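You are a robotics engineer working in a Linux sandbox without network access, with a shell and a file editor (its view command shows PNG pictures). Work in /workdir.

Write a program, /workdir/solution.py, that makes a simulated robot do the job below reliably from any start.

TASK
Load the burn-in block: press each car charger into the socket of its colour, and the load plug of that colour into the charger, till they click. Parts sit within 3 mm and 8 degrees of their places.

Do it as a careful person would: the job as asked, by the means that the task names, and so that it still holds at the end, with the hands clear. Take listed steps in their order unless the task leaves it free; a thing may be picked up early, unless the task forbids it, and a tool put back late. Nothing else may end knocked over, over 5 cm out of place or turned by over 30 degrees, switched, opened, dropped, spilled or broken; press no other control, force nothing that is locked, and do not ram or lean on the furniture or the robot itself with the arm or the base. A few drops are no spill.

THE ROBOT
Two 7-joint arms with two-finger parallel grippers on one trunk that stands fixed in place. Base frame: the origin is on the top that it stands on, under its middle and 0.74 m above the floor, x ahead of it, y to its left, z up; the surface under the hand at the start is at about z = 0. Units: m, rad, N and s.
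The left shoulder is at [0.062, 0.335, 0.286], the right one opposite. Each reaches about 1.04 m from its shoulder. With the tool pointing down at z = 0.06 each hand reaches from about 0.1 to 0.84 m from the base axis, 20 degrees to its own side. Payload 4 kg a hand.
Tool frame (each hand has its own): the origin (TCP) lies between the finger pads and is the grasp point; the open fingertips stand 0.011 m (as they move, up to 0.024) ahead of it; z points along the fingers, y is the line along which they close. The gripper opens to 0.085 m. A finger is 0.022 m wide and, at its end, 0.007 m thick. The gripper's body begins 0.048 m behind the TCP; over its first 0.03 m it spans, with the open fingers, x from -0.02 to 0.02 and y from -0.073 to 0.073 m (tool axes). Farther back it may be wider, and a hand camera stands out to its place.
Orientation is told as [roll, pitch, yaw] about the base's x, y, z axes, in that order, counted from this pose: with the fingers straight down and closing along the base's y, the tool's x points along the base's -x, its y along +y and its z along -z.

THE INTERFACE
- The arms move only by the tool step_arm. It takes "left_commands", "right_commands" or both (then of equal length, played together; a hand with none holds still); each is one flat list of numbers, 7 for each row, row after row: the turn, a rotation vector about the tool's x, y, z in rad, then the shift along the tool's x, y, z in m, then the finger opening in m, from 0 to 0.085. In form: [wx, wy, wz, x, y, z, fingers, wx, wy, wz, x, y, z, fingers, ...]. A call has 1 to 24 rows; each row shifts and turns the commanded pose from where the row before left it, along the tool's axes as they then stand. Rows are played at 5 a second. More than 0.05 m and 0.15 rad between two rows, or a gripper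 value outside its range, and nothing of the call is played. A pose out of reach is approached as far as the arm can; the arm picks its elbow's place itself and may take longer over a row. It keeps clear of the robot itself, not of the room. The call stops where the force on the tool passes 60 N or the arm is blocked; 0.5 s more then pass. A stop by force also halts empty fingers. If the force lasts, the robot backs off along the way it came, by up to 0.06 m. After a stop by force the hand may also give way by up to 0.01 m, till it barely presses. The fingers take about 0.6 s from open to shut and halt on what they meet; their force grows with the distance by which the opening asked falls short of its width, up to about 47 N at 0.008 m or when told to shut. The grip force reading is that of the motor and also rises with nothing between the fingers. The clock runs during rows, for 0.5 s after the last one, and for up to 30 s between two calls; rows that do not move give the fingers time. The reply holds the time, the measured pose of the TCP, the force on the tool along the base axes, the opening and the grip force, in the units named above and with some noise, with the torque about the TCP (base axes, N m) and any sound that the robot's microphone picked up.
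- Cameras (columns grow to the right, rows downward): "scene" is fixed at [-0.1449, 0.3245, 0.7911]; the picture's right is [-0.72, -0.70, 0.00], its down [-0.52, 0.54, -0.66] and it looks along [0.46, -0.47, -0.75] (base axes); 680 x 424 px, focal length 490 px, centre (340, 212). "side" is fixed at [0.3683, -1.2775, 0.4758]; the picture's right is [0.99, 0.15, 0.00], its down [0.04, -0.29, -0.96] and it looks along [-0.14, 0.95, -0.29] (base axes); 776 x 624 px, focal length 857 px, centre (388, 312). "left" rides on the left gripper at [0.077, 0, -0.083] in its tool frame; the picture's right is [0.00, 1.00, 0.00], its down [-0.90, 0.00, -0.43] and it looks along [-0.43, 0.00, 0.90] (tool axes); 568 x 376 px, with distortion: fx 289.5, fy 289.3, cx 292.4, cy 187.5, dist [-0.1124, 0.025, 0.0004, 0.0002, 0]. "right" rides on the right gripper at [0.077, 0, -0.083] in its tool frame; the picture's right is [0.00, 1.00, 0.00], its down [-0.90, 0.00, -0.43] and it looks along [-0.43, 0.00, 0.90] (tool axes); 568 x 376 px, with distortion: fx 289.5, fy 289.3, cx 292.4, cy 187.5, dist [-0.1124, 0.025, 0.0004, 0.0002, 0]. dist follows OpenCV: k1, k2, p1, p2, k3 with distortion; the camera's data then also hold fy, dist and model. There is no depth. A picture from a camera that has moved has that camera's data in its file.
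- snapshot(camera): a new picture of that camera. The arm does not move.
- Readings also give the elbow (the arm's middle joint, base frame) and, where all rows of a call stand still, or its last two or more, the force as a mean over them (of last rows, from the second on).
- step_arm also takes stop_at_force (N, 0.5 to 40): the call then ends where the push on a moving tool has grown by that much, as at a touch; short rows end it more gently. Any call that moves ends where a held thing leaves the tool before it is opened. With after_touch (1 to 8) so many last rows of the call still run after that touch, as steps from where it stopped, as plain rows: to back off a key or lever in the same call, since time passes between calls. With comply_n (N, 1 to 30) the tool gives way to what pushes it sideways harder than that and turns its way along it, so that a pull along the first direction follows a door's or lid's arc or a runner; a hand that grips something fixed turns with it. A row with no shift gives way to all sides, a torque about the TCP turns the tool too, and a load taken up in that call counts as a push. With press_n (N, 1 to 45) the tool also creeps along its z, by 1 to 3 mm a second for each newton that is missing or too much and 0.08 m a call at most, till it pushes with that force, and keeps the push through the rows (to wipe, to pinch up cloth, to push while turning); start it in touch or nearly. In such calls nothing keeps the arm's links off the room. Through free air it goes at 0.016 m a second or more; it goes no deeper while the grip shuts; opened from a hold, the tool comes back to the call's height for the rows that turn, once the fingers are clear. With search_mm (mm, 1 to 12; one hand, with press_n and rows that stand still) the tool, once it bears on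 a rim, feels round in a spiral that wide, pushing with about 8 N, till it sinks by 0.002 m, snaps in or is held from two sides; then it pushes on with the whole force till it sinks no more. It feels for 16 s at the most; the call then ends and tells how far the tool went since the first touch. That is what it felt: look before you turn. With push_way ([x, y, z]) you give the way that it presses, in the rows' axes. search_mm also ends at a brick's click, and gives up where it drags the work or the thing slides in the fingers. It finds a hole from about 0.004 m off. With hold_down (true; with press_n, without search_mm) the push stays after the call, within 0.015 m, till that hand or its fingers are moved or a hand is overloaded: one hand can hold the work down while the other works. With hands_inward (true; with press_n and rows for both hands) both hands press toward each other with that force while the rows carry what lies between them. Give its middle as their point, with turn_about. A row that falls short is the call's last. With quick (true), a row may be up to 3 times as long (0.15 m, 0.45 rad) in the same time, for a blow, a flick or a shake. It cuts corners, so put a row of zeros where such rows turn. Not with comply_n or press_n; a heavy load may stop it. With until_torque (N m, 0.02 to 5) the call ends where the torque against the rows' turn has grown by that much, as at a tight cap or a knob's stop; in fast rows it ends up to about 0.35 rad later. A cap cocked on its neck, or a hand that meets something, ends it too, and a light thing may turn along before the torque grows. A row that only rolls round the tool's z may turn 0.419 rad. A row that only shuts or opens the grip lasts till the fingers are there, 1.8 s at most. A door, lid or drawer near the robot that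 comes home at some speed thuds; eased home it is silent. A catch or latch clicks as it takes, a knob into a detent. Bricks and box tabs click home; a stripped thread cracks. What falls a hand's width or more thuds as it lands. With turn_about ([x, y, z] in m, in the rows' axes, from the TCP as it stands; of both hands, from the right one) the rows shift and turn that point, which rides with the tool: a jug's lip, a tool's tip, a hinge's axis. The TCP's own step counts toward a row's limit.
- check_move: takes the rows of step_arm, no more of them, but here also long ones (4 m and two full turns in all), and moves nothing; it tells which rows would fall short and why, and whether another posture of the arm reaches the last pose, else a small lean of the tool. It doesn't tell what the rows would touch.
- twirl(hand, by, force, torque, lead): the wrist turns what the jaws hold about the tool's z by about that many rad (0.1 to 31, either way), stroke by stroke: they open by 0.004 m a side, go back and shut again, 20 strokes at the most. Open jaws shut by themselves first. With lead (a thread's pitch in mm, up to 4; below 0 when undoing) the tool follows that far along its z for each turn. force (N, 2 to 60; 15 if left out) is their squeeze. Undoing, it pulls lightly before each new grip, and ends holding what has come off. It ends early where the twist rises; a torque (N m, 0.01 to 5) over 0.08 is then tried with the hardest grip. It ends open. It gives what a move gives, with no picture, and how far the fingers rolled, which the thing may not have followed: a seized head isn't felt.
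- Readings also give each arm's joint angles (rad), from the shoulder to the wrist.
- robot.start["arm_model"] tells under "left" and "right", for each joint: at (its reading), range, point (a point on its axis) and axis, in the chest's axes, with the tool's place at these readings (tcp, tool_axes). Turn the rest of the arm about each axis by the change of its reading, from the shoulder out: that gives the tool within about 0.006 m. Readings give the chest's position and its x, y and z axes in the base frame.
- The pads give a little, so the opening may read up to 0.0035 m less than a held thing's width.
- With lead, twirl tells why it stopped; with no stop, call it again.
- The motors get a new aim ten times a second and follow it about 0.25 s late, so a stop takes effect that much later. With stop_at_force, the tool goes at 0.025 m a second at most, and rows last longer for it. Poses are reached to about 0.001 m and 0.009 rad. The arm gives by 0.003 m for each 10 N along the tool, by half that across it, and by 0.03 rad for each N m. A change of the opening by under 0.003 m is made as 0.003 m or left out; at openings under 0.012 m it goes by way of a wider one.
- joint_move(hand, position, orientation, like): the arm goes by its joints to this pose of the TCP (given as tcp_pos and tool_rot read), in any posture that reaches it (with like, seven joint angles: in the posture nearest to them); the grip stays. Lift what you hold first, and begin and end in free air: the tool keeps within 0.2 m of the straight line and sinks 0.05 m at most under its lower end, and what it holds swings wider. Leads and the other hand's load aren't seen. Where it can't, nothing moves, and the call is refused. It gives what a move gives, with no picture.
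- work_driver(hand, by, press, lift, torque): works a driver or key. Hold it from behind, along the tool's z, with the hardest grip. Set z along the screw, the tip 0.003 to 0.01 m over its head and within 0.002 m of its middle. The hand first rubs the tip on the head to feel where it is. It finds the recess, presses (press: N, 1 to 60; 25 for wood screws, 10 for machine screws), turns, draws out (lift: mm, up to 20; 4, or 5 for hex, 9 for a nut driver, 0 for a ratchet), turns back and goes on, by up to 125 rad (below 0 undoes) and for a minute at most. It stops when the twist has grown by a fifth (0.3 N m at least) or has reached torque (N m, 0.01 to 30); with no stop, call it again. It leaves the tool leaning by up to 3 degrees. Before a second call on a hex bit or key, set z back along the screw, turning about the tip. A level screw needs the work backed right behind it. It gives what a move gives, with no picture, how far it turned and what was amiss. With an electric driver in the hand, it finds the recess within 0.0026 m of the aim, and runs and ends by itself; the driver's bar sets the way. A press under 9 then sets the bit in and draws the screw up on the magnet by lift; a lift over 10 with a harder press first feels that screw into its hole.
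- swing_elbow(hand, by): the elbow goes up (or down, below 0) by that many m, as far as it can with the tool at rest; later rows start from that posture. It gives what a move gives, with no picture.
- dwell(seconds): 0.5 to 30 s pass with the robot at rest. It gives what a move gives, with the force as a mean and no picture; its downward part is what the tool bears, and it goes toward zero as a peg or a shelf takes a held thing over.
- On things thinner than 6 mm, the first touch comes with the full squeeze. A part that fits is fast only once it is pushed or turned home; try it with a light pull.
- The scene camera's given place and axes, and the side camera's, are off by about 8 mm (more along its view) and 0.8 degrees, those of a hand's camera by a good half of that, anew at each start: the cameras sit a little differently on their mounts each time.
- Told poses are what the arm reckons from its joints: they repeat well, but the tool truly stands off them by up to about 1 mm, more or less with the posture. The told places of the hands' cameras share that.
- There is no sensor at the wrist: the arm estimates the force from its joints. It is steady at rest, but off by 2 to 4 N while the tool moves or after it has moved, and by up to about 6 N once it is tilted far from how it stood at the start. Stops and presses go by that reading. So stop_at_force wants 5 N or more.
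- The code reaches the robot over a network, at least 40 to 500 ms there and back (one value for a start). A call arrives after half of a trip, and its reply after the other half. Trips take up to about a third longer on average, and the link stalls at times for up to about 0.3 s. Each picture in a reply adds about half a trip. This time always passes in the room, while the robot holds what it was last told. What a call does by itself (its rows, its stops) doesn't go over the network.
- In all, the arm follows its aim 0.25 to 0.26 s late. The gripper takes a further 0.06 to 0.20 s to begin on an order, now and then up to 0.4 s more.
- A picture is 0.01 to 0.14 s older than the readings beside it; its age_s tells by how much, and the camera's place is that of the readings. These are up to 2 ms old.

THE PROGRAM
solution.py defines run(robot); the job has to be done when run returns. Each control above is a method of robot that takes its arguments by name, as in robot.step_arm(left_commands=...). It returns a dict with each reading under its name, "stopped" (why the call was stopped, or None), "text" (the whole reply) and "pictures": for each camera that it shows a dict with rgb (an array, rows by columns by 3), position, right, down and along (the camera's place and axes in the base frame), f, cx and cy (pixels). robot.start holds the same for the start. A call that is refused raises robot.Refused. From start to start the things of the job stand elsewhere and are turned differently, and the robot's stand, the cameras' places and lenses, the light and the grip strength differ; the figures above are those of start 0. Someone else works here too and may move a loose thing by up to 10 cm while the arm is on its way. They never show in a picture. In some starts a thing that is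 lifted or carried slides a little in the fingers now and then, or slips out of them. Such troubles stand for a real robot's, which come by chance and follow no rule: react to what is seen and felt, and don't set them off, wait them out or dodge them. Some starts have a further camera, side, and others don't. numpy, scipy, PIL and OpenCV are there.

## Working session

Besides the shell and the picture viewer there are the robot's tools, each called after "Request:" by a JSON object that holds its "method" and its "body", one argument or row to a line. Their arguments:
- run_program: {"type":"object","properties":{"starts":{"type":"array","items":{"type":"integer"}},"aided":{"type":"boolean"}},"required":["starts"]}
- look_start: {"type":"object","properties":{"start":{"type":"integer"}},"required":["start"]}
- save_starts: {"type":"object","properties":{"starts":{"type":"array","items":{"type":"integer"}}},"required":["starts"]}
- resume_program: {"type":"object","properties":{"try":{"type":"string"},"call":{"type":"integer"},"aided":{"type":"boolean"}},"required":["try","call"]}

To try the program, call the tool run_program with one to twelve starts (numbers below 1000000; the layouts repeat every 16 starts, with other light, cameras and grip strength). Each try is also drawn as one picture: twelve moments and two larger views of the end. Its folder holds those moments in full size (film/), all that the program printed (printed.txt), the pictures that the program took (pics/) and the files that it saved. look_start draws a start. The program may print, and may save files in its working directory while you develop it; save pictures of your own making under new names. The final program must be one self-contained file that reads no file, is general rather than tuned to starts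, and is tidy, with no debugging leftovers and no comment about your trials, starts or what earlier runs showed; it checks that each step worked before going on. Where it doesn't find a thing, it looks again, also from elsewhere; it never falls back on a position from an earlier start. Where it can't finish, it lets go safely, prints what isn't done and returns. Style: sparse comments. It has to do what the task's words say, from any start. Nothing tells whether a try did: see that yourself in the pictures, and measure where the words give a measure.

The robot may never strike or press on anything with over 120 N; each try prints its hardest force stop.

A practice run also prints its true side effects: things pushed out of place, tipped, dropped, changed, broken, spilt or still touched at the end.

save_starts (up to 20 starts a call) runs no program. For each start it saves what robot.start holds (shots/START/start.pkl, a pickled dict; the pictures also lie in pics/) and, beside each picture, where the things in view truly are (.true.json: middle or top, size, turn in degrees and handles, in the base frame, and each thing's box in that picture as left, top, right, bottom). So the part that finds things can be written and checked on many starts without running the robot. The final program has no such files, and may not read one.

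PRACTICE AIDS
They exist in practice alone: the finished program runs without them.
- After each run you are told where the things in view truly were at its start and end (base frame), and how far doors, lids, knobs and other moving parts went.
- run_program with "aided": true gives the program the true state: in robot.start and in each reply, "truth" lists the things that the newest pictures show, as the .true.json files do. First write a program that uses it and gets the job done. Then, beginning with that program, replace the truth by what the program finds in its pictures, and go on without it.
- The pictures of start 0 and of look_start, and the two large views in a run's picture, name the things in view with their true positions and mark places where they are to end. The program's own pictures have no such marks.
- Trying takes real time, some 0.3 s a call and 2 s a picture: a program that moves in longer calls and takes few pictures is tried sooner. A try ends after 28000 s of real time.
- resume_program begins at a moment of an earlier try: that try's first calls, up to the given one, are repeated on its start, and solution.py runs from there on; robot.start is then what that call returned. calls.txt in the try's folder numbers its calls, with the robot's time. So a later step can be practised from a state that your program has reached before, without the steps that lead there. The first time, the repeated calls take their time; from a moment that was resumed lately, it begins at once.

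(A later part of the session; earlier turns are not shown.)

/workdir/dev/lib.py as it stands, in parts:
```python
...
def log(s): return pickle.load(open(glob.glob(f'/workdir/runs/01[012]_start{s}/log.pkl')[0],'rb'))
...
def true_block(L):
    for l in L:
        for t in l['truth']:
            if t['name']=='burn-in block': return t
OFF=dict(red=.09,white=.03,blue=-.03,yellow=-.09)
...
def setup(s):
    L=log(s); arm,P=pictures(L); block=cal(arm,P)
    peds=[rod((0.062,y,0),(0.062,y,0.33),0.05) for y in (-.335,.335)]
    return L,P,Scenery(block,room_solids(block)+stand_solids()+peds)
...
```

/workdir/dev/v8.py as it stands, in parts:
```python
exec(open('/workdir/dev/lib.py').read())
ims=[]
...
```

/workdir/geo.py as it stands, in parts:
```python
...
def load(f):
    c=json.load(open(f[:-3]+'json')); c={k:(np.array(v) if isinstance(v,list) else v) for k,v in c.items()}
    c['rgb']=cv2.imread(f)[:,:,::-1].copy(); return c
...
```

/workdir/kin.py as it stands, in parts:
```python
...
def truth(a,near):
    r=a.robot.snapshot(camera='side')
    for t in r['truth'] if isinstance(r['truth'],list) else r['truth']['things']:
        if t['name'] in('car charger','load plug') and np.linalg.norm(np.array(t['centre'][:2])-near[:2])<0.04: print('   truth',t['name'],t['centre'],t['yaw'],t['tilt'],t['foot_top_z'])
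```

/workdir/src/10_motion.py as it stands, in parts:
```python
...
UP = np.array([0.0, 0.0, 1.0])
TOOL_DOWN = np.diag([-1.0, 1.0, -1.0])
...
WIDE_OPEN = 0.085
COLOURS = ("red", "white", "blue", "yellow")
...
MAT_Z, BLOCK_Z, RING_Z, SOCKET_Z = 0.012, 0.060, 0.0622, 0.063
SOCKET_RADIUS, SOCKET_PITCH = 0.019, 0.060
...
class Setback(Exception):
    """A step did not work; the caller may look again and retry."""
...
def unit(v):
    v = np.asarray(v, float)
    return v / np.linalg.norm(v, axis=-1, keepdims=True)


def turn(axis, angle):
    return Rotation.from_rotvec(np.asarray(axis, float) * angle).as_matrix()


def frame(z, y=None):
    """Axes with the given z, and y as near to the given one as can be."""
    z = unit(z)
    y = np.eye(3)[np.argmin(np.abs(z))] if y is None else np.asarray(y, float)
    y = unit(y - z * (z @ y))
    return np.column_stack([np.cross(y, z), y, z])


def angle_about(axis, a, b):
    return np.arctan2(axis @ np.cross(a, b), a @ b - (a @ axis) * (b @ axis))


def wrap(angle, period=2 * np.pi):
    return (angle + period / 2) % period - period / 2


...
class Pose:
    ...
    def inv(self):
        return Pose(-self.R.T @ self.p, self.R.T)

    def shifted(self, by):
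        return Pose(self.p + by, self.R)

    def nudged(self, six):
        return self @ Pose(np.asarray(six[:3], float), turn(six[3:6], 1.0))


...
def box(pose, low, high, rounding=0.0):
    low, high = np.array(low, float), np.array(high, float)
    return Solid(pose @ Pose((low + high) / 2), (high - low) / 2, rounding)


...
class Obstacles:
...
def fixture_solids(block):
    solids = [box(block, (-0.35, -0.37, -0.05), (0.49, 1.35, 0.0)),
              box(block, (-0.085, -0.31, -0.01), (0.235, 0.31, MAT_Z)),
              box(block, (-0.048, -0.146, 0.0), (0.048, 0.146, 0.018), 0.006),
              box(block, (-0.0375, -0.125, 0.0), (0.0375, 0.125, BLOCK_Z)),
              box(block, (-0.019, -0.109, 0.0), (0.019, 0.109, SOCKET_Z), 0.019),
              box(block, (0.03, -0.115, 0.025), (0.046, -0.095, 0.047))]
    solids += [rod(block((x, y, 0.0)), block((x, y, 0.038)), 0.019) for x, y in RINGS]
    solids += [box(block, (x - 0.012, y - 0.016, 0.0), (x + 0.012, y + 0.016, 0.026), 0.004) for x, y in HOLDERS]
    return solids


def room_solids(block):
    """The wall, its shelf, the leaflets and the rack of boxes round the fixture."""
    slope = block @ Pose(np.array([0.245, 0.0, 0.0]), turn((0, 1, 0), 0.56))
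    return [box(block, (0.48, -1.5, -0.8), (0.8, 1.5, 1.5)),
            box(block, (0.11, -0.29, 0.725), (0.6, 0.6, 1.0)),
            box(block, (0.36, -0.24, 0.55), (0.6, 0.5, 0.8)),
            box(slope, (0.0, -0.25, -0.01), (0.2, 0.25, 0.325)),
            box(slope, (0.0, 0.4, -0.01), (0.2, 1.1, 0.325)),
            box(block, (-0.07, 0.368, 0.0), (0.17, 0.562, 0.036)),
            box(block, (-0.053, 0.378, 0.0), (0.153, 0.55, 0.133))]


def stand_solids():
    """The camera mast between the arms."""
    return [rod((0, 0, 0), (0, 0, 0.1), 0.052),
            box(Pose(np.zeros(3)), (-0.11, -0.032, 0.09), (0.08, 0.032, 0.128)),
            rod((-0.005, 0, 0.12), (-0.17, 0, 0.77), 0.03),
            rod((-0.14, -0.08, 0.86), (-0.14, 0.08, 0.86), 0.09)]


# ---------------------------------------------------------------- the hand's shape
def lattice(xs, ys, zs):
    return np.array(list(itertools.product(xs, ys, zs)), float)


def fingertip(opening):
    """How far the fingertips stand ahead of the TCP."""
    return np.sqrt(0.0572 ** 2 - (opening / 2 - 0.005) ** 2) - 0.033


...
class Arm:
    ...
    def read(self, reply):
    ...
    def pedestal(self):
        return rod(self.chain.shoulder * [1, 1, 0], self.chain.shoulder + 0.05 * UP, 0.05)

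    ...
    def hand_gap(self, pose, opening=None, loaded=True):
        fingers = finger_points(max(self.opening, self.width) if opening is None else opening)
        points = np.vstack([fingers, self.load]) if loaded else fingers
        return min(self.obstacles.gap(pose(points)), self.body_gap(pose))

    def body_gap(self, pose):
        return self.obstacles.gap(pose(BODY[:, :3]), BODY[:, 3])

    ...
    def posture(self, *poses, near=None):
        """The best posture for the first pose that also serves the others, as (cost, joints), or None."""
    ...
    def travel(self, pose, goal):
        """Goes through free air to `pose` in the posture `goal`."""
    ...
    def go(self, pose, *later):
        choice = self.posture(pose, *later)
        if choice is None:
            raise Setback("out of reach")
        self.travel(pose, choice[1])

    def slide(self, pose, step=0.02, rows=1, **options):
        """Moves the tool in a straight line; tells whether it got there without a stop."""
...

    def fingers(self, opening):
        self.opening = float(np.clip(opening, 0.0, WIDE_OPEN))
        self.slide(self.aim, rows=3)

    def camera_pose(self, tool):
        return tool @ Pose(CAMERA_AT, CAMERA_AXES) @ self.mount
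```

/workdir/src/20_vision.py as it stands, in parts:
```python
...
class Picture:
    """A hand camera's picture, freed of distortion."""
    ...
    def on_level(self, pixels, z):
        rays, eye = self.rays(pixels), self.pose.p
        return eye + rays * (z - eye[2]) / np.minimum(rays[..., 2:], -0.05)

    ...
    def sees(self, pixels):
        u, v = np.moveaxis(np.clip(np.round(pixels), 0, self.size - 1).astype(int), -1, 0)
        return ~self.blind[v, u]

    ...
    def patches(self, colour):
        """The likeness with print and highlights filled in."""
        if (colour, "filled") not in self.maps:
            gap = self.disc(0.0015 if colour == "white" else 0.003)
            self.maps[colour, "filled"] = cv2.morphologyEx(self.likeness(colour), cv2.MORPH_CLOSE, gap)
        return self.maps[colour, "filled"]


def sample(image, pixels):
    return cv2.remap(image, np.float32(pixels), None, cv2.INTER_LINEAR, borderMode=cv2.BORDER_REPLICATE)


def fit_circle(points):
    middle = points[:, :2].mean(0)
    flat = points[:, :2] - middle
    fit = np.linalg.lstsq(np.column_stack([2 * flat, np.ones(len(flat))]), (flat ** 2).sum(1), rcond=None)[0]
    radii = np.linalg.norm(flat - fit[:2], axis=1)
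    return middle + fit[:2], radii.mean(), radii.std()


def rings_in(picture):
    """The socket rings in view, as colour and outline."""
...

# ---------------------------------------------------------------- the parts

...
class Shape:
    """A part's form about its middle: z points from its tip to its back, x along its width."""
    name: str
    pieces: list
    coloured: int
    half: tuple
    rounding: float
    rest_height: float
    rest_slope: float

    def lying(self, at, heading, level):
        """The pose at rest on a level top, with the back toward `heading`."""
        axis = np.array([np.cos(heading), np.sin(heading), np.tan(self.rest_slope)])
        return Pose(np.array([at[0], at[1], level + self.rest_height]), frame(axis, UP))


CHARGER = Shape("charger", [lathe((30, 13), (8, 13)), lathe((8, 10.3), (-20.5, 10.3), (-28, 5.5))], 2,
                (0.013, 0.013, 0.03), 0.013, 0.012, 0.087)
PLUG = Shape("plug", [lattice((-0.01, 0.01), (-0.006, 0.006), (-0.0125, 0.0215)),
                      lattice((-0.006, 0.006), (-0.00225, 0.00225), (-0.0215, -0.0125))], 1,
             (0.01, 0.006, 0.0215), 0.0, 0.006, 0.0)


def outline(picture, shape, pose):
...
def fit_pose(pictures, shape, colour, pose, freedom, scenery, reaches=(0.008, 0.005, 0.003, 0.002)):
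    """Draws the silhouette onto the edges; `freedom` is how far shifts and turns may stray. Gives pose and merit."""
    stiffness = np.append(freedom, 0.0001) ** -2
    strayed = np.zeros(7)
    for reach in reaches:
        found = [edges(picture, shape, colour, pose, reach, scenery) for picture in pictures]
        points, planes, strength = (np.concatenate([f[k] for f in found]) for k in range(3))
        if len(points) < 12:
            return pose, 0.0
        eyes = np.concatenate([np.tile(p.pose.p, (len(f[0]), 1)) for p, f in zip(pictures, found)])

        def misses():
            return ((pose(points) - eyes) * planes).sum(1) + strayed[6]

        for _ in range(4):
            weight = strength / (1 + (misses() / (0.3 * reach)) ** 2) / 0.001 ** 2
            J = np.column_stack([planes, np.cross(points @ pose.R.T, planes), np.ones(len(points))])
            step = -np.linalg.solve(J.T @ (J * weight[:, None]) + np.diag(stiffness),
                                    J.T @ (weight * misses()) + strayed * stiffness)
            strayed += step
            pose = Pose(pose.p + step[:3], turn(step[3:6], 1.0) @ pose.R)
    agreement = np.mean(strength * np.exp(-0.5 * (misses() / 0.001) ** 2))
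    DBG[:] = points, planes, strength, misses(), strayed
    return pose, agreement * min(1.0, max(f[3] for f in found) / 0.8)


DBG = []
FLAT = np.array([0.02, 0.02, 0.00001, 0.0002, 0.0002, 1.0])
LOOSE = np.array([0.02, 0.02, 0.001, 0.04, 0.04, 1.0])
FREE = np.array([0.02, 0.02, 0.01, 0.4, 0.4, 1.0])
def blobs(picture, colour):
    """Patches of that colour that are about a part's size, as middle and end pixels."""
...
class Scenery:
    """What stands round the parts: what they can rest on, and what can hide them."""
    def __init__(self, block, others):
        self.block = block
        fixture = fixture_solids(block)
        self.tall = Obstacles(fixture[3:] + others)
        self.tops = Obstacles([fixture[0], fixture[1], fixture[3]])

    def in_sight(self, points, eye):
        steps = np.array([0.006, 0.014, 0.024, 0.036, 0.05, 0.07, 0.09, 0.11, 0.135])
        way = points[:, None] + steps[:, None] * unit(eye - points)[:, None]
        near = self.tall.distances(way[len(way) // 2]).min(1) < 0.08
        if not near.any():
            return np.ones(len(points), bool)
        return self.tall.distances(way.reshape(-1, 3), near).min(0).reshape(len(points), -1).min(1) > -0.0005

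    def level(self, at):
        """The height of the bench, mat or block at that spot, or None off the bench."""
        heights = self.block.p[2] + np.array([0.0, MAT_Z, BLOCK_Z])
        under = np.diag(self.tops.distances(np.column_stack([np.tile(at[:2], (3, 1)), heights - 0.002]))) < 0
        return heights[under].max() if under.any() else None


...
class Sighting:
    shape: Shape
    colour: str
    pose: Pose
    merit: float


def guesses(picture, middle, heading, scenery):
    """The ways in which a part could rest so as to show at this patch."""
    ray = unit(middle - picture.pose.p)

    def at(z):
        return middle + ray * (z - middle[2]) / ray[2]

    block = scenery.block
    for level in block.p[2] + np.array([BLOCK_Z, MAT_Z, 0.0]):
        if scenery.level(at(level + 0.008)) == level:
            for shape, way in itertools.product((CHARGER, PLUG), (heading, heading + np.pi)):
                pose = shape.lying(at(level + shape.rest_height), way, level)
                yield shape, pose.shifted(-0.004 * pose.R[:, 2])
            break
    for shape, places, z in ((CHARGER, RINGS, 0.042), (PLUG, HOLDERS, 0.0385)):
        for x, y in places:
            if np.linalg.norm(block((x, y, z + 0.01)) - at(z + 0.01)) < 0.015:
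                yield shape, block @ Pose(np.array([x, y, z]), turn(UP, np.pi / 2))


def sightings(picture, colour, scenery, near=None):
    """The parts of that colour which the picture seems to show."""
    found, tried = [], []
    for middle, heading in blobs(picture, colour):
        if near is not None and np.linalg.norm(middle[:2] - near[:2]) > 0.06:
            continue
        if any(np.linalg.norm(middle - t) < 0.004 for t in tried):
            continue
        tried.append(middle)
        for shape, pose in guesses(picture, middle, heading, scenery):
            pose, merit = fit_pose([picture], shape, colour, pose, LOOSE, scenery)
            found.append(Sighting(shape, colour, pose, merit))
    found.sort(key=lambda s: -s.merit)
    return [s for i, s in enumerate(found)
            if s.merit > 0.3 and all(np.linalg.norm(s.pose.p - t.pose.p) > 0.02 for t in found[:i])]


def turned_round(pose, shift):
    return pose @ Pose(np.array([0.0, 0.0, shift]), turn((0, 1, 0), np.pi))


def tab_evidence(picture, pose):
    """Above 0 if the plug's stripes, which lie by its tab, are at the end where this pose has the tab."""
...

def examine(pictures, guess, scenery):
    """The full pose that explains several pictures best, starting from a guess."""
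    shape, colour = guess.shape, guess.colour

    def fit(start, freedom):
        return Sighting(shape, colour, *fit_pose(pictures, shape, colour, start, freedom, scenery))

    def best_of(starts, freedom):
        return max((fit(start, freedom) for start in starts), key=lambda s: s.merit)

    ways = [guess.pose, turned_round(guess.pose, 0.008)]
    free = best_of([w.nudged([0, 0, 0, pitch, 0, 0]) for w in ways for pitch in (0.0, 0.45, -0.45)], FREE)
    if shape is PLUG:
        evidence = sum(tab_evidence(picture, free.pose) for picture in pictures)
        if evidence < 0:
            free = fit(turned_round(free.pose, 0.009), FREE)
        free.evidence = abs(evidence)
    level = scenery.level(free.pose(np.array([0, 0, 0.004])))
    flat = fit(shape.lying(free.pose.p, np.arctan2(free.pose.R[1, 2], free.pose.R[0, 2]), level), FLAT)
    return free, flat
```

View /workdir/pics/a.png

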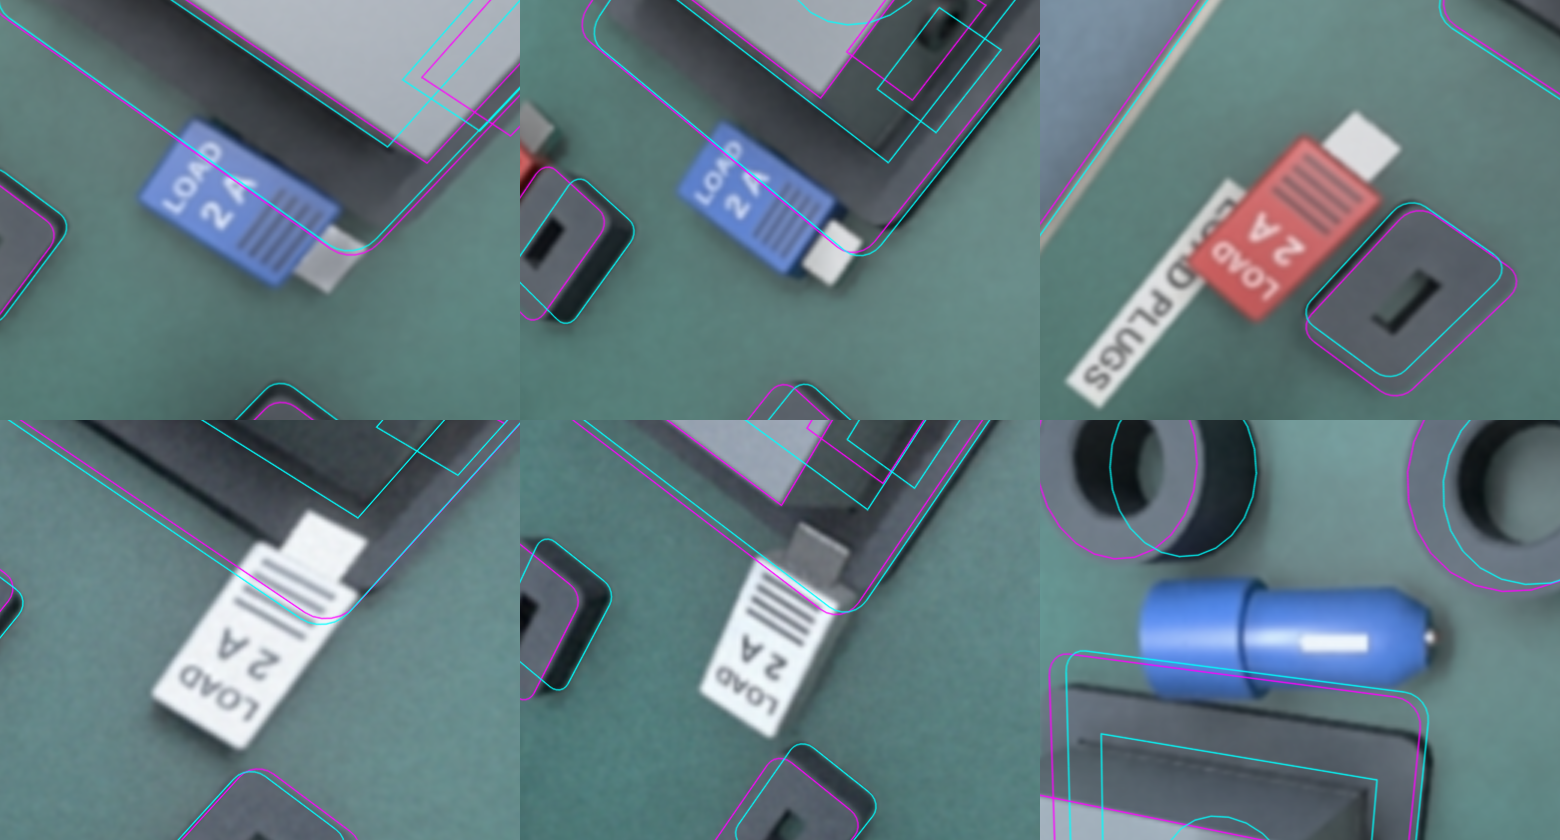

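```bash
cd /workdir && sed -i 's/box(block, (-0.048, -0.146, 0.0), (0.048, 0.146, 0.018), 0.006)/box(block, (-0.0475, -0.14, 0.0), (0.0475, 0.14, 0.016), 0.006)/; s/box(block, (-0.35, -0.37, -0.05)/box(block, (-0.35, -0.39, -0.05)/' src/10_motion.py
for r in 005 006 007 008; do echo == $r; cut -c1-200 runs/${r}_start0/printed.txt | tail -32; done; cat e5.py e6.py
```

```text
== 005
jmove [ 1.46  0.49  0.38  2.04  0.67  1.04 -2.35] [ 1.473  0.489  0.394  2.04   0.663  1.031 -2.346] [-0.0008  0.0001  0.0001] 18.3 None fk err [ 0.0002  0.0007 -0.    ]
down t 21.6 [ 0.3577 -0.1338  0.0381] [-0.002, 0.787, 2.351] F [ 0.  -1.9  0.8] w 0.0452 0.1 None {}
grip t 23.4 [ 0.3576 -0.1337  0.0383] [-0.002, 0.787, 2.351] F [ 0.4 -1.8  1. ] w 0.026 47.1 None {'right_mean force': [0.31, -1.88, 0.98]}
beta 0.6986166729134293
[-6.17915834e-17 -6.49560994e-17 -1.00000000e+00]
jmove [ 0.48  0.55 -0.26  1.58 -0.31  1.57 -0.65] [ 0.48   0.552 -0.248  1.581 -0.316  1.566 -0.639] [0.0004 0.0001 0.0001] 6.8 None fk err [0.0005 0.0001 0.0002]
   truth car charger [0.235, -0.04, 0.102] 12.0 1 [0.071, 0.132]
in t 35.5 [ 0.2468 -0.0407  0.1067] [0.0, -0.702, 3.142] F [-0.3 -2.5  5.1] w 0.026 47.1 None {}
   truth car charger [0.235, -0.04, 0.073] 12.0 1 [0.043, 0.103]
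go right [ 0.2466 -0.04    0.0898] -> [ 0.2469 -0.0405  0.103 ] stopped in row 4 (right hand): the force on the tool changed by as much as was asked; the commanded pose now lies on the row's line, as 
in t 37.3 [ 0.2469 -0.0405  0.103 ] [0.002, -0.704, 3.14] F [ 0.6 -0.8 -0.9] w 0.026 46.6 stopped in row 4 (right hand): the force on the tool changed by as much as was asked; the commanded pose now l
   truth car charger [0.235, -0.04, 0.069] 12.0 1 [0.039, 0.1]
open t 39.2 [ 0.2469 -0.0405  0.1038] [0.002, -0.704, 3.14] F [ 1.  -0.9  0.4] w 0.0405 0.1 None {'right_mean force': [0.9, -0.85, 0.12]}
   truth car charger [0.235, -0.04, 0.069] 12.0 1 [0.039, 0.1]
jmove [ 0.6   0.23 -0.51  1.97  0.13  0.98  1.97] [ 0.581  0.229 -0.529  1.967  0.138  0.981  1.962] [-0.0003 -0.0005 -0.0003] 8.3 None fk err [ 0.0005 -0.0001 -0.    ]
   truth car charger [0.235, -0.04, 0.069] 12.0 1 [0.039, 0.1]
== 006
down t 58.5 [ 0.2348 -0.0401  0.1092] [-0.008, 0.002, -1.356] F [ 0.4 -0.9  1.1] w 0.0405 0.2 None {}
grip t 60.3 [ 0.2348 -0.0401  0.1094] [-0.008, 0.002, -1.356] F [ 0.8 -1.   1.8] w 0.026 46.4 None {'right_mean force': [0.69, -1.05, 1.55]}
   truth car charger [0.235, -0.04, 0.07] 12.0 1 [0.039, 0.1]
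   truth car charger [0.235, -0.04, 0.07] 12.0 1 [0.039, 0.1]
turn t 64.2 [ 0.2349 -0.0409  0.1123] [-0.004, 0.004, 0.003] F [ 3.1 -3.7  0.5] w 0.026 46.6 None {}
   truth car charger [0.235, -0.04, 0.072] 90.0 1 [0.042, 0.103]
press t 65.6 [ 0.2348 -0.0408  0.1121] [-0.005, 0.002, 0.003] F [ 2.7 -4.8  5.1] w 0.026 47.0 None {}
go right [ 0.235 -0.04   0.108] -> [ 0.2349 -0.0408  0.1111] None
press t 66.8 [ 0.2349 -0.0408  0.1111] [-0.007, 0.002, 0.003] F [ 2.2 -5.8  9.1] w 0.026 46.8 None {}
press t 68.0 [ 0.2348 -0.0406  0.1104] [-0.007, 0.002, 0.003] F [ 2.2 -6.2 11.7] w 0.026 47.0 None {}
press t 69.2 [ 0.2347 -0.0403  0.1094] [-0.005, 0.003, 0.004] F [ 0.7 -6.4 15.4] w 0.026 46.3 None {}
go right [ 0.2349 -0.0408  0.1051] -> [ 0.2349 -0.0398  0.109 ] None
press t 70.4 [ 0.2349 -0.0398  0.109 ] [-0.005, 0.003, 0.004] F [ 0.  -6.4 17.9] w 0.026 46.9 None {}
press t 71.6 [ 0.2349 -0.0398  0.1056] [-0.005, 0.003, 0.004] F [ 0.  -6.1 14.9] w 0.026 46.8 None {}
press t 72.8 [ 0.2348 -0.0399  0.1035] [-0.005, 0.003, 0.004] F [-0.4 -5.6 15.1] w 0.026 46.6 None {}
press t 74.0 [ 0.2349 -0.0398  0.101 ] [-0.005, 0.003, 0.004] F [ 0.  -5.2 15.7] w 0.026 46.4 None {}
press t 75.2 [ 0.2347 -0.0397  0.0995] [-0.005, 0.003, 0.004] F [-0.7 -5.7 15.6] w 0.026 46.9 None {}
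press t 76.4 [ 0.2348 -0.0397  0.097 ] [-0.005, 0.003, 0.004] F [-0.1 -5.9 15.3] w 0.026 46.4 None {}
press t 77.6 [ 0.2347 -0.0398  0.0947] [-0.002, 0.002, 0.004] F [ 0.2 -5.3 16.4] w 0.026 46.6 None {'heard': 'snap'}
press t 78.8 [ 0.2347 -0.0397  0.0947] [-0.003, 0.002, 0.004] F [-1.6 -7.  21.5] w 0.026 46.4 None {}
press t 80.0 [ 0.2347 -0.0397  0.0946] [-0.003, 0.0, 0.004] F [-2.1 -8.  26.6] w 0.026 46.6 None {}
go right [ 0.2349 -0.0398  0.091 ] -> [ 0.2346 -0.0397  0.0946] None
press t 81.2 [ 0.2346 -0.0397  0.0946] [-0.002, 0.0, 0.004] F [-2.5 -9.1 32.1] w 0.026 46.8 None {}
   truth car charger [0.235, -0.04, 0.055] 90.0 0 [0.025, 0.085]
relax t 82.2 [ 0.2346 -0.0397  0.0946] [-0.002, 0.0, 0.004] F [-2.3 -8.7 29.4] w 0.026 46.5 None {}
   truth car charger [0.235, -0.04, 0.055] 90.0 0 [0.025, 0.085]
go right [ 0.235 -0.04   0.163] -> [ 0.2349 -0.041   0.1519] None
   truth car charger [0.235, -0.04, 0.055] 90.0 0 [0.025, 0.085]
== 007
jmove [ 0.97  0.67  0.49  1.72  0.22  1.42 -2.48] [ 0.976  0.668  0.506  1.719  0.208  1.424 -2.466] [ 0.0004 -0.0004 -0.    ] 13.4 None fk err [-0.0002  0.0001  0.    ]
down t 106.8 [ 0.3649 -0.2481  0.0382] [0.007, 0.786, 1.243] F [-0.2 -2.   0.1] w 0.0405 0.0 None {}
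grip t 108.7 [ 0.3647 -0.2477  0.0383] [-0.005, 0.789, 1.234] F [-0.8 -2.3  0.6] w 0.02 46.4 None {'right_mean force': [-0.56, -2.13, 0.43]}
jmove [ 0.47  0.63 -0.22  1.53 -0.34  1.64 -0.6 ] [ 0.475  0.621 -0.216  1.529 -0.344  1.634 -0.604] [ 0.0001 -0.0003 -0.0001] 8.0 None fk err [0.0002 0.0001 0.0006]
hover t 120.8 [ 0.2549 -0.04    0.1241] [0.003, -0.786, 3.14] F [ 0.  -1.4  1.3] w 0.02 46.8 None {}
   truth car charger [0.235, -0.04, 0.055] 90.0 0 [0.025, 0.085]
   truth load plug [0.235, -0.04, 0.11] -90.0 0 [0.088, 0.131]
press t 122.1 [ 0.255  -0.04    0.1234] [0.003, -0.786, 3.138] F [ 0.4 -1.7  1. ] w 0.02 47.2 None {}
press t 123.1 [ 0.2551 -0.0401  0.1226] [0.004, -0.784, 3.138] F [ 0.3 -2.1  0.6] w 0.02 47.3 None {}
press t 124.1 [ 0.2551 -0.0399  0.1212] [0.004, -0.784, 3.138] F [-0.2 -2.7  1.8] w 0.02 46.6 None {}
press t 125.1 [ 0.2552 -0.0398  0.1206] [0.002, -0.784, 3.14] F [ 0.2 -2.6  2.5] w 0.02 47.1 None {}
press t 126.1 [ 0.2553 -0.0399  0.1197] [0.004, -0.785, 3.14] F [-0.7 -2.7  4.2] w 0.02 46.6 None {}
press t 127.1 [ 0.2555 -0.0398  0.1185] [0.003, -0.787, 3.14] F [-0.4 -3.   6. ] w 0.02 47.0 None {}
press t 128.1 [ 0.2556 -0.0398  0.1182] [0.002, -0.787, 3.14] F [-0.3 -3.2  7.3] w 0.02 46.8 None {}
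press t 129.1 [ 0.2556 -0.0397  0.1177] [0.002, -0.789, 3.14] F [-0.1 -3.2  7.9] w 0.02 46.7 None {}
press t 130.1 [ 0.2556 -0.0397  0.1174] [0.002, -0.789, 3.14] F [-0.4 -3.1  8.9] w 0.02 47.2 None {}
press t 131.1 [ 0.2556 -0.0398  0.1167] [0.002, -0.791, 3.14] F [ 0.1 -2.7 10.3] w 0.02 47.4 None {}
press t 132.1 [ 0.2556 -0.0398  0.1165] [0.002, -0.791, 3.142] F [ 0.1 -2.9 11.2] w 0.02 46.4 None {}
press t 133.1 [ 0.2556 -0.0396  0.116 ] [0.0, -0.79, -3.142] F [ 1.1 -2.3 12.8] w 0.02 46.5 None {}
press t 134.1 [ 0.2556 -0.0394  0.1127] [0.002, -0.791, 3.14] F [-0.2 -1.6  9.3] w 0.02 46.6 None {'heard': 'snap'}
press t 135.1 [ 0.2556 -0.0396  0.1124] [0.003, -0.791, 3.14] F [ 0.6 -1.8 10.3] w 0.02 46.8 None {}
press t 136.1 [ 0.2556 -0.0396  0.1123] [0.003, -0.791, 3.14] F [ 0.5 -2.1 12. ] w 0.02 46.7 None {}
press t 137.1 [ 0.2557 -0.0396  0.1123] [0.003, -0.792, 3.14] F [ 1.  -2.5 16.9] w 0.02 46.9 None {}
press t 138.1 [ 0.2557 -0.0396  0.1123] [0.003, -0.792, 3.14] F [ 1.8 -1.5 19.3] w 0.02 46.7 None {}
press t 139.1 [ 0.2557 -0.0397  0.1123] [0.002, -0.792, 3.14] F [ 1.9 -1.7 21.5] w 0.02 47.1 None {}
press t 140.1 [ 0.2557 -0.0397  0.1122] [0.002, -0.794, 3.142] F [ 1.8 -2.  23.8] w 0.02 47.0 None {}
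press t 141.1 [ 0.2558 -0.0396  0.1122] [0.002, -0.796, 3.142] F [ 1.9 -2.3 26.3] w 0.02 46.7 None {}
   truth car charger [0.235, -0.04, 0.055] 90.0 0 [0.025, 0.085]
   truth load plug [0.235, -0.04, 0.098] -90.0 1 [0.076, 0.119]
== 008
[0, 0] [-0.1  0.   0.2] [ 0.2 -0.2 -5.9] [0.1 1.  5.4] None
[0.0005, 0] [ 0.4 -0.1  0.1] [ 0.5 -0.1 -5.9] [0.8 0.  5.3] None
[0.001, 0] [ 1.2 -0.7  0.1] [ 1.1 -0.2 -5.8] [0.2 0.8 6.1] None
[0.0015, 0] [1.5 0.  0.1] [ 1.5 -0.1 -5.5] [-2.5 -0.7  6.3] None
[0.002, 0] [ 2.8 -0.6  1. ] [ 2.1 -0.3 -5.6] [-1.4  0.   3.2] None
[0.003, 0] [3.9 0.3 0.7] [ 2.8  0.3 -5.2] [-2.2  0.1  6.7] None
[-0.0005, 0] [ 0.2 -0.3  0.4] [-0.1 -0.3 -3.6] [-1.  -1.8 11.1] None
[-0.001, 0] [-0.1 -0.1  0.5] [ 0.9 -0.1 -5.7] [1.7 0.5 5.3] None
[-0.0015, 0] [-0.6 -0.2  0.9] [ 0.1  0.  -5.4] [ 1.9 -0.1  4.7] None
[-0.002, 0] [-1.1  0.   0.8] [ 0.   0.2 -5.3] [ 2.6 -0.4  5.8] None
[-0.003, 0] [-2.1 -0.4  1. ] [-0.7  0.  -5.5] [1.9 0.2 6. ] None
[0, 0.001] [0.9 0.9 1.1] [ 0.3  0.8 -4.7] [ 1.6 -1.1  7.3] None
[0, 0.002] [1.4 1.4 0.5] [ 1.2  1.5 -4.3] [0.4 0.1 7.7] None
[0, 0.003] [1.2 2.9 0.5] [ 1.2  3.2 -3.1] [ 0.7 -0.4  9.9] None
[0, -0.001] [ 1.  -0.7  0.7] [ 0.8 -1.  -4.2] [0.1 0.8 7.6] None
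[0, -0.002] [ 1.9 -1.8  1. ] [ 1.2 -2.  -3.5] [-0.2 -0.9  9.5] None
search t 177.0 [ 0.258  -0.0394  0.1128] [0.007, -0.867, -3.142] F [-0.4 -1.6  2.3] w 0.02 47.0 stopped in row 3 (right hand): it sank and bears again, or is held from two sides; the commanded pose is
.02
right_grip_force: 47.0
right_joint angles: [0.469, 0.894, -0.206, 1.567, -0.325, 1.431, -0.485]
right_elbow: [0.354, -0.187, 0.5513]
right joints allow a turn about the tool's z of: [3.316, -4.887]
the right tool went since the first touch: [-0.0008, -0.0013, -0.0084]
chest position: [0.0001, 0.0, 0.2859]
chest axes: [[1.0, 0.0, 0.0], [0.0, 1.0, 0.0], [0.0, 0.0, 1.0]]
stopped in row 3 (right hand): it sank and bears again, or is held from two sides; the commanded pose is now the measured one
   truth car charger [0.235, -0.04, 0.055] 90.0 0 [0.025, 0.085]
   truth load plug [0.237, -0.039, 0.1] -90.0 5 [0.078, 0.122]
def run(robot):
    a=Arm(robot,'right'); a.grip=0.04
    n=unit([-0.326,-0.946,0]); c=np.array([0.36,-0.262,0.018])
    g=c-n*0.006
    R=toolR(n-UP,np.cross(n,UP))
    if R[2,0]<0: R=toolR(n-UP,-np.cross(n,UP))
    G=np.array([-0.0078,0,0.0208]); tcp=g-R@G
    jmove(a,tcp+UP*0.15,R); a.go(tcp+UP*0.03,grip=0.04); a.snap()
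    a.go(tcp,step=0.01,stop_at_force=10); rep('down',a); a.snap()
    a.go(tcp,grip=0.0,n=4); rep('grip',a); a.snap()
    a.go(tcp+UP*0.2); a.snap()
    beta=np.pi/4
    Ri=toolR([-np.sin(beta),0,-np.cos(beta)],np.array([0,1,0.]))
    if Ri[2,0]>0: Ri=toolR(Ri[:,2],-Ri[:,1])
    s=np.array([0.235,-0.04,0.085]); tip=R.T@(c+n*0.0215-tcp)
    p=s-Ri@tip
    jmove(a,p+UP*0.12,Ri); a.go(p+UP*0.02); a.snap(); a.go(p+UP*0.003); rep('hover',a); a.snap(); truth(a,s)
    for k in range(20):
        r=a.go(a.p-UP*0.001,n=2); rep('press',a)
        if a.f[2]>30: break
    truth(a,s); a.snap()
def run(robot):
    a=Arm(robot,'right'); a.grip=0.0
    p=a.p.copy()
    for d in ([0,0],[0.0005,0],[0.001,0],[0.0015,0],[0.002,0],[0.003,0],[-0.0005,0],[-0.001,0],[-0.0015,0],[-0.002,0],[-0.003,0],[0,0.001],[0,0.002],[0,0.003],[0,-0.001],[0,-0.002]):
        a.go(p+[*d,0]); h=a.mp.copy(); f=a.f.copy()
        a.go(p+[*d,-0.008],n=4); print(d,np.round((h-p)*1000,1),np.round((a.mp-p)*1000,1),a.f-f,a.r.get('heard'))
        a.go(p+[*d,0])
    a.go(p+[0.0025,0.002,-0.002])
    r=robot.step_arm(right_commands=[0,0,0,0,0,0,0.0]*3,press_n=20,search_mm=4,push_way=list(a.R.T@-UP)); a.take(r)
    rep('search',a); print(r['text'][-500:]); truth(a,p)
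```

```bash
cd /workdir && python3 - <<'E'
exec(open('dev/lib.py').read())
import json
for s in range(16):
    L=log(s); print(s,true_block(L)['centre'][:2], end='; ')
st=pickle.load(open('shots/3/start.pkl','rb')); print(); print([k for k in st]); print(st['text'][:600]); print(st['arm_model']['right']['range'])
for s in range(16):
    st=pickle.load(open(f'shots/{s}/start.pkl','rb')); print(s,st['left_tcp_pos'],st['right_tcp_pos'],list(st['pictures']))
E
```

```text
0 [0.235, -0.13]; 1 [0.285, -0.23]; 2 [0.285, -0.13]; 3 [0.235, -0.23]; 4 [0.235, -0.18]; 5 [0.285, -0.33]; 6 [0.285, -0.13]; 7 [0.235, -0.13]; 8 [0.285, -0.13]; 9 [0.285, -0.28]; 10 [0.285, -0.13]; 11 [0.285, -0.13]; 12 [0.285, -0.18]; 13 [0.285, -0.13]; 14 [0.285, -0.23]; 15 [0.285, -0.13]; 
['stopped', 'text', 'time', 'left_tcp_pos', 'left_tool_rot', 'left_force', 'left_torque', 'left_grip_width', 'left_grip_force', 'left_joint angles', 'left_elbow', 'right_tcp_pos', 'right_tool_rot', 'right_force', 'right_torque', 'right_grip_width', 'right_grip_force', 'right_joint angles', 'right_elbow', 'chest position', 'chest axes', 'pictures', 'arm_model']
time: 0.0
left_tcp_pos: [0.4598, 0.005, 0.3748]
left_tool_rot: [0.0, 0.0, 0.0]
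left_force: [0.0, -0.1, -0.1]
left_torque: [0.02, -0.01, 0.0]
left_grip_width: 0.0851
left_grip_force: 0.0
left_joint angles: [0.571, 0.513, -0.22, 0.969, 0.108, 1.669, 2.389]
left_elbow: [0.2361, 0.2241, 0.6531]
right_tcp_pos: [0.4502, -0.5572, 0.346]
right_tool_rot: [0.0, 0.0, 0.0]
right_force: [0.0, 0.2, 0.0]
right_torque: [-0.02, -0.01, -0.01]
right_grip_width: 0.0851
right_grip_force: 0.2
right_joint angles: [-0.051, 0.379, 0.735, 1.342, -0.251, 1.513, -2.377]
right_elbow: [0.219, -0.3449, 0.6752]
chest positio
[[-3.05433, 3.05433], [-2.19911, 2.19911], [-3.05433, 3.05433], [0.03491, 2.53073], [-3.05433, 3.05433], [-2.04204, 2.04204], [-3.05433, 3.05433]]
0 [0.4512, 0.0901, 0.3113] [0.3594, -0.2869, 0.345] ['scene', 'right', 'left', 'side']
1 [0.542, 0.0429, 0.2979] [0.3822, -0.4345, 0.3315] ['scene', 'right', 'left', 'side']
2 [0.5355, 0.0921, 0.2965] [0.4813, -0.2523, 0.2808] ['scene', 'right', 'left', 'side']
3 [0.4598, 0.005, 0.3748] [0.4502, -0.5572, 0.346] ['scene', 'right', 'left', 'side']
4 [0.4409, 0.1306, 0.3142] [0.4636, -0.2839, 0.2851] ['scene', 'right', 'left', 'side']
5 [0.452, -0.0845, 0.2825] [0.3889, -0.4713, 0.3231] ['scene', 'right', 'left', 'side']
6 [0.502, 0.376, 0.3424] [0.373, -0.0505, 0.2959] ['scene', 'right', 'left', 'side']
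7 [0.4329, 0.1541, 0.2987] [0.4828, -0.2504, 0.2831] ['scene', 'right', 'left', 'side']
8 [0.3301, 0.1798, 0.3729] [0.4478, -0.1063, 0.3007] ['scene', 'right', 'left', 'side']
9 [0.4516, -0.085, 0.3065] [0.3917, -0.4894, 0.3566] ['scene', 'right', 'left', 'side']
10 [0.4035, 0.221, 0.339] [0.4507, -0.0905, 0.2787] ['scene', 'right', 'left', 'side']
11 [0.4992, 0.2163, 0.2756] [0.4116, -0.2057, 0.3624] ['scene', 'right', 'left', 'side']
12 [0.414, 0.1995, 0.3747] [0.4378, -0.1385, 0.3118] ['scene', 'right', 'left', 'side']
13 [0.4343, 0.1511, 0.3106] [0.4875, -0.2401, 0.2768] ['scene', 'right', 'left', 'side']
14 [0.4591, -0.0277, 0.3779] [0.3982, -0.5116, 0.2938] ['scene', 'right', 'left', 'side']
15 [0.4766, 0.2611, 0.3508] [0.3588, -0.1124, 0.3716] ['scene', 'right', 'left', 'side']
```

```bash
cd /workdir && python3 - <<'E'
s=open('src/10_motion.py').read()
a=s.index('def room_solids('); b=s.index('def stand_solids(')
s=s[:a]+'''def room_solids(block):
    """The wall, its shelf, the leaflets and the rack of boxes round the fixture."""
    slope = block @ Pose(np.array([0.245, 0.0, 0.0]), turn((0, 1, 0), 0.56))
    return [box(block, (0.48, -1.5, -0.8), (0.8, 1.5, 1.5)),
            box(block, (0.11, -0.29, 0.725), (0.6, 0.6, 1.0)),
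            box(block, (0.36, -0.24, 0.55), (0.6, 0.5, 0.8)),
            box(slope, (0.0, -0.25, -0.01), (0.2, 0.25, 0.325)),
            box(slope, (0.0, 0.4, -0.01), (0.2, 1.1, 0.325)),
            box(block, (-0.07, 0.368, 0.0), (0.17, 0.562, 0.036)),
            box(block, (-0.053, 0.378, 0.0), (0.153, 0.55, 0.133))]


def unseen_solids():
    """Where the arms don't go before the bench has been seen."""
    base = Pose(np.zeros(3))
    return [box(base, (-1, -1.5, -1), (1, 1.5, 0.15)), box(base, (0.34, -1.5, 0.725), (1, 1.5, 1)),
            box(base, (0.6, -1.5, 0), (1, 1.5, 1))]


'''+s[b:]
s=s.replace('''    def fingers(self, opening):''','''    def settle(self, pose):
        """Takes out what the joints' friction has left of the way to `pose`."""
        for _ in range(2):
            short = pose.p - self.pose.p
            if np.linalg.norm(short) > 0.005:
                raise Setback("the hand fell short")
            if np.linalg.norm(short) > 0.0007:
                self.slide(self.aim.shifted(0.8 * short), rows=2)

    def fingers(self, opening):''')
open('src/10_motion.py','w').write(s)

s=open('src/20_vision.py').read()
a=s.index('# ---------------------------------------------------------------- the parts')
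s=s[:a].rstrip()+'''


def ring_centre(picture, outline, z=RING_Z):
    return fit_circle(picture.on_level(outline, z))[0]


def socket_row(rings):
    """The block's rough pose and each colour's place along it, if these rings make a row of four."""
    centres = {colour: ring_centre(picture, outline) for picture, colour, outline in rings}
    if len(centres) < len(COLOURS):
        return None
    order = sorted(centres, key=lambda colour: centres[colour][1])
    points = np.array([centres[colour] for colour in order])
    places = SOCKET_PITCH * (np.arange(4) - 1.5)
    way = unit(points[-1] - points[0])
    if np.abs(points - points.mean(0) - np.outer(places, way)).max() > 0.012:
        return None
    return Pose(np.append(points.mean(0), 0.0), frame(UP, np.append(way, 0.0))), dict(zip(order, places))


def calibrate(arm, rings, block, places):
    """Finds the camera's true seat on the hand together with the block's pose."""
    def moved(x):
        return block.nudged([x[6], x[7], x[8], 0, 0, x[9]])

    def errors(x):
        arm.mount = Pose(np.zeros(3)).nudged(x[:6])
        off = [ring_centre(picture, outline, RING_Z + x[8]) - moved(x)((0, places[colour], 0))[:2]
               for picture, colour, outline in rings if colour != "white"]
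        return np.concatenate([np.ravel(off) / 0.0005, x[:3] / 0.004, x[3:6] / 0.008, [x[8] / 0.0015]])

    x = least_squares(errors, np.zeros(10), loss="soft_l1", x_scale=0.001).x
    if np.median(np.abs(errors(x))) > 2:
        raise Setback("the views of the sockets don't agree")
    return moved(x)


def find_slot(picture, top):
    """The slot in a charger's face near `top`, as its pose and how well it shows."""
    steps = np.arange(-56, 57) * 0.00025
    pixels = picture.pixels(top + lattice(steps, steps, [0.0])).reshape(len(steps), len(steps), 2)
    patch = sample(picture.rgb.max(2), pixels)
    x, y = np.meshgrid(steps[20:-20], steps[20:-20], indexing="ij")
    within = np.float32(np.hypot(x, y) < 0.009)

    def match(angle):
        along, across = x * np.cos(angle) + y * np.sin(angle), y * np.cos(angle) - x * np.sin(angle)
        bright = np.clip(np.maximum(np.abs(along) - 0.0062, np.abs(across) - 0.0025) / 0.001 + 0.5, 0, 1)
        scores = np.nan_to_num(cv2.matchTemplate(patch, np.float32(bright), cv2.TM_CCOEFF_NORMED, mask=within))
        i, j = np.unravel_index(scores.argmax(), scores.shape)
        return scores[i, j], angle, np.array([i - 20, j - 20, 0]) * 0.00025

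    rough = max(map(match, np.radians(np.arange(0, 180, 10))), key=lambda m: m[0])[1]
    score, angle, shift = max(map(match, rough + np.radians(np.arange(-8, 8.1, 0.5))), key=lambda m: m[0])
    return Pose(top + shift, turn(UP, angle)), score


'''+s[a:]
s=s.replace('''        return Pose(np.array([at[0], at[1], level + self.rest_height]), frame(axis, UP))
''','''        return Pose(np.array([at[0], at[1], level + self.rest_height]), frame(axis, UP))

    @property
    def points(self):
        return np.vstack(self.pieces)

    def solids(self, pose):
        return [box(pose, piece.min(0), piece.max(0), piece[:, 0].max() if self.round else 0.0)
                for piece in self.pieces]
''')
s=s.replace('''    half: tuple
    rounding: float
    rest_height''','''    round: bool
    size: tuple
    rest_height''')
s=s.replace('''                (0.013, 0.013, 0.03), 0.013, 0.012, 0.087)''','''                True, (0.026, 0.026, 0.06), 0.012, 0.087)''')
s=s.replace('''             (0.01, 0.006, 0.0215), 0.0, 0.006, 0.0)''','''             False, (0.02, 0.012, 0.043), 0.006, 0.0)''')
s=s.replace("    DBG[:] = points, planes, strength, misses(), strayed\n","").replace("DBG = []\n","")
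s=s.replace('''        self.tall = Obstacles(fixture[3:] + others)
''','''        self.fixture = Obstacles(fixture)
        self.tall = Obstacles(fixture[3:] + others)
''')
s=s.replace('''        return heights[under].max() if under.any() else None
''','''        return heights[under].max() if under.any() else -np.inf

    def on_title(self, at):
        x, y, _ = self.block.inv()(at)
        return abs(x - 0.215) < 0.012 and abs(y - 0.21) < 0.08
''')
s=s.replace("at that spot, or None off the bench.","at that spot.")
s=s.replace('''    pose: Pose
    merit: float
''','''    pose: Pose
    merit: float
    flat: bool = False
    sure: bool = False

    def near(self, other, distance=0.025):
        return self.colour == other.colour and np.linalg.norm(self.pose.p - other.pose.p) < distance
''')
s=s.replace("if scenery.level(at(level + 0.008)) == level:","if scenery.level(at(level + 0.008)) >= level:")
a=s.index('def sightings('); b=s.index('def turned_round(')
s=s[:a]+'''def sightings(picture, colour, scenery):
    """For each patch of that colour, the best reading of it as a charger and as a plug."""
    found, tried = [], []
    for middle, heading in blobs(picture, colour):
        if any(np.linalg.norm(middle - t) < 0.004 for t in tried):
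            continue
        tried.append(middle)
        for shape, pose in guesses(picture, middle, heading, scenery):
            pose, merit = fit_pose([picture], shape, colour, pose, LOOSE, scenery)
            if colour == "white" and scenery.on_title(pose.p):
                merit /= 2
            found.append(Sighting(shape, colour, pose, merit))
    return best_apart(found, by_shape=True)


def best_apart(found, by_shape=False):
    kept = []
    for s in sorted(found, key=lambda s: -s.merit):
        if s.merit > 0.35 and not any(s.near(t) and (s.shape is t.shape or not by_shape) for t in kept):
            kept.append(s)
    return kept


'''+s[b:]
a=s.index('def examine(')
s=s[:a]+'''def examine(pictures, guess, scenery):
    """The full pose that explains some close pictures best, starting from a guess."""
    shape, colour = guess.shape, guess.colour

    def fit(start, freedom):
        return Sighting(shape, colour, *fit_pose(pictures, shape, colour, start, freedom, scenery))

    starts = [way.nudged([0, 0, 0, pitch, 0, 0])
              for way in (guess.pose, turned_round(guess.pose, 0.008)) for pitch in (0.0, 0.45, -0.45)]
    free = max((fit(start, FREE) for start in starts), key=lambda s: s.merit)
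    evidence = sum(tab_evidence(picture, free.pose) for picture in pictures) if shape is PLUG else np.inf
    if evidence < 0:
        free = fit(turned_round(free.pose, 0.009), FREE)
    free.sure = len(pictures) > 1 and abs(evidence) > 1.2

    level = scenery.level(free.pose((0, 0, 0.004)))
    if abs(free.pose.R[2, 2]) > 0.7 or not np.isfinite(level):
        return free
    flat = fit(shape.lying(free.pose.p, np.arctan2(free.pose.R[1, 2], free.pose.R[0, 2]), level), FLAT)
    flat.flat = True
    points = flat.pose(shape.points)
    if scenery.fixture.gap(points) < -0.0018:
        return free
    borne = all(scenery.level(flat.pose((0, 0, z))) == level for z in shape.size[2] * np.array([-0.35, 0.45]))
    flat.sure = (borne or len(pictures) > 1) and abs(evidence) > 1.2
    return flat if flat.merit > free.merit - (0.22 if borne else 0.08) else free
'''
open('src/20_vision.py','w').write(s)
E
cat > src/30_task.py <<'E'


# ---------------------------------------------------------------- ways to hold a part

@dataclass
class Grip:
    """The tool's pose in the part's frame. `direct` grips leave the part free to be plugged in."""
    cost: float
    tool: Pose
    width: float
    direct: bool


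def both_sides(cost, spin, approach, closing, tip, width, direct):
    for side in (1, -1):
        R = spin @ frame(approach, side * np.array(closing))
        yield Grip(cost, Pose(spin @ tip - fingertip(width) * R[:, 2], R), width, direct)


def top_grips(shape):
    spins = np.arange(6) * np.pi / 6 if shape.round else [0.0]
    for spin, lean in itertools.product(spins, (0.0, 0.25, -0.25, 0.5, -0.5)):
        tip = (0, 0, shape.size[2] / 2 - 0.015 + 0.008 * abs(np.sin(lean)))
        yield from both_sides(2 * abs(lean), turn(UP, spin), (0, -np.sin(lean), -np.cos(lean)), (1, 0, 0),
                              tip, shape.size[0], True)


def lying_grips(shape):
    if shape.round:
        holds = [(0.0, 0.021, 0.026), (0.8, -0.007, 0.0206)]
        depths = [(0.0, 0.0105), (0.1, 0.0085), (0.5, 0.006)]
        rolls = (0.0, 0.17, -0.17, 0.35, -0.35)
    else:
        holds = [(0.0, 0.006, 0.02), (0.2, 0.012, 0.02), (0.4, -0.002, 0.02)]
        depths = [(0.0, 0.0046), (0.6, 0.003), (1.6, 0.001)]
        rolls = (0.0, 0.17, -0.17)
    for lean, (shallow, depth) in itertools.product(np.radians([45, 36, 53, 25, 12, 0, -12, -25, -36, -48]), depths):
        rise, lead = 0.011 * abs(np.sin(lean)) - depth, 0.0078 * np.sin(2 * lean)
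        for (awkward, along, width), roll in itertools.product(holds, rolls):
            cost = shallow + awkward + abs(roll) * (1.5 if shape.round else 5)
            direct = lean > 0.6 and along > 0 and (shape.round or (roll == 0 and depth > 0.002))
            way = turn(UP, roll), (0, -np.cos(lean), -np.sin(lean)), (1, 0, 0), (0, rise, along - lead), width
            yield from both_sides(cost + 0.8 * abs(lean), *way, False)
            if direct:
                yield from both_sides(cost + 2 * abs(lean - np.pi / 4), *way, True)
        if depth > 0.002:
            yield from both_sides(1.2 + shallow + abs(lean), np.eye(3), (-np.sin(lean), -np.cos(lean), 0), (0, 0, 1),
                                  (-lead / 2, rise, 0), shape.size[2], False)


@dataclass
class Pick:
    cost: float
    grip: Grip
    opening: float
    joints: np.ndarray


def tool_at(position, yaw, pitch):
    return Pose(np.array(position, float), turn(UP, yaw) @ turn((0, 1, 0), pitch) @ TOOL_DOWN)


# ---------------------------------------------------------------- the work station

HOVER = 0.07
RESTING_Z, HOME_Z = 0.069, {CHARGER: 0.055, PLUG: 0.0975}
SWEEP = [((0.38, -0.2, 0.27), np.pi, 0), ((0.4, -0.4, 0.27), np.pi, 0), ((0.38, 0.05, 0.27), np.pi, 0),
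         ((0.35, -0.1, 0.27), 0, 0.4), ((0.35, -0.35, 0.27), 0, 0.4), ((0.38, 0.25, 0.27), np.pi, 0)]
SURVEY = [((0.08, -0.22, 0.2), np.pi, -0.1), ((0.02, 0, 0.2), np.pi, -0.2), ((0.06, 0.2, 0.2), np.pi, 0.1),
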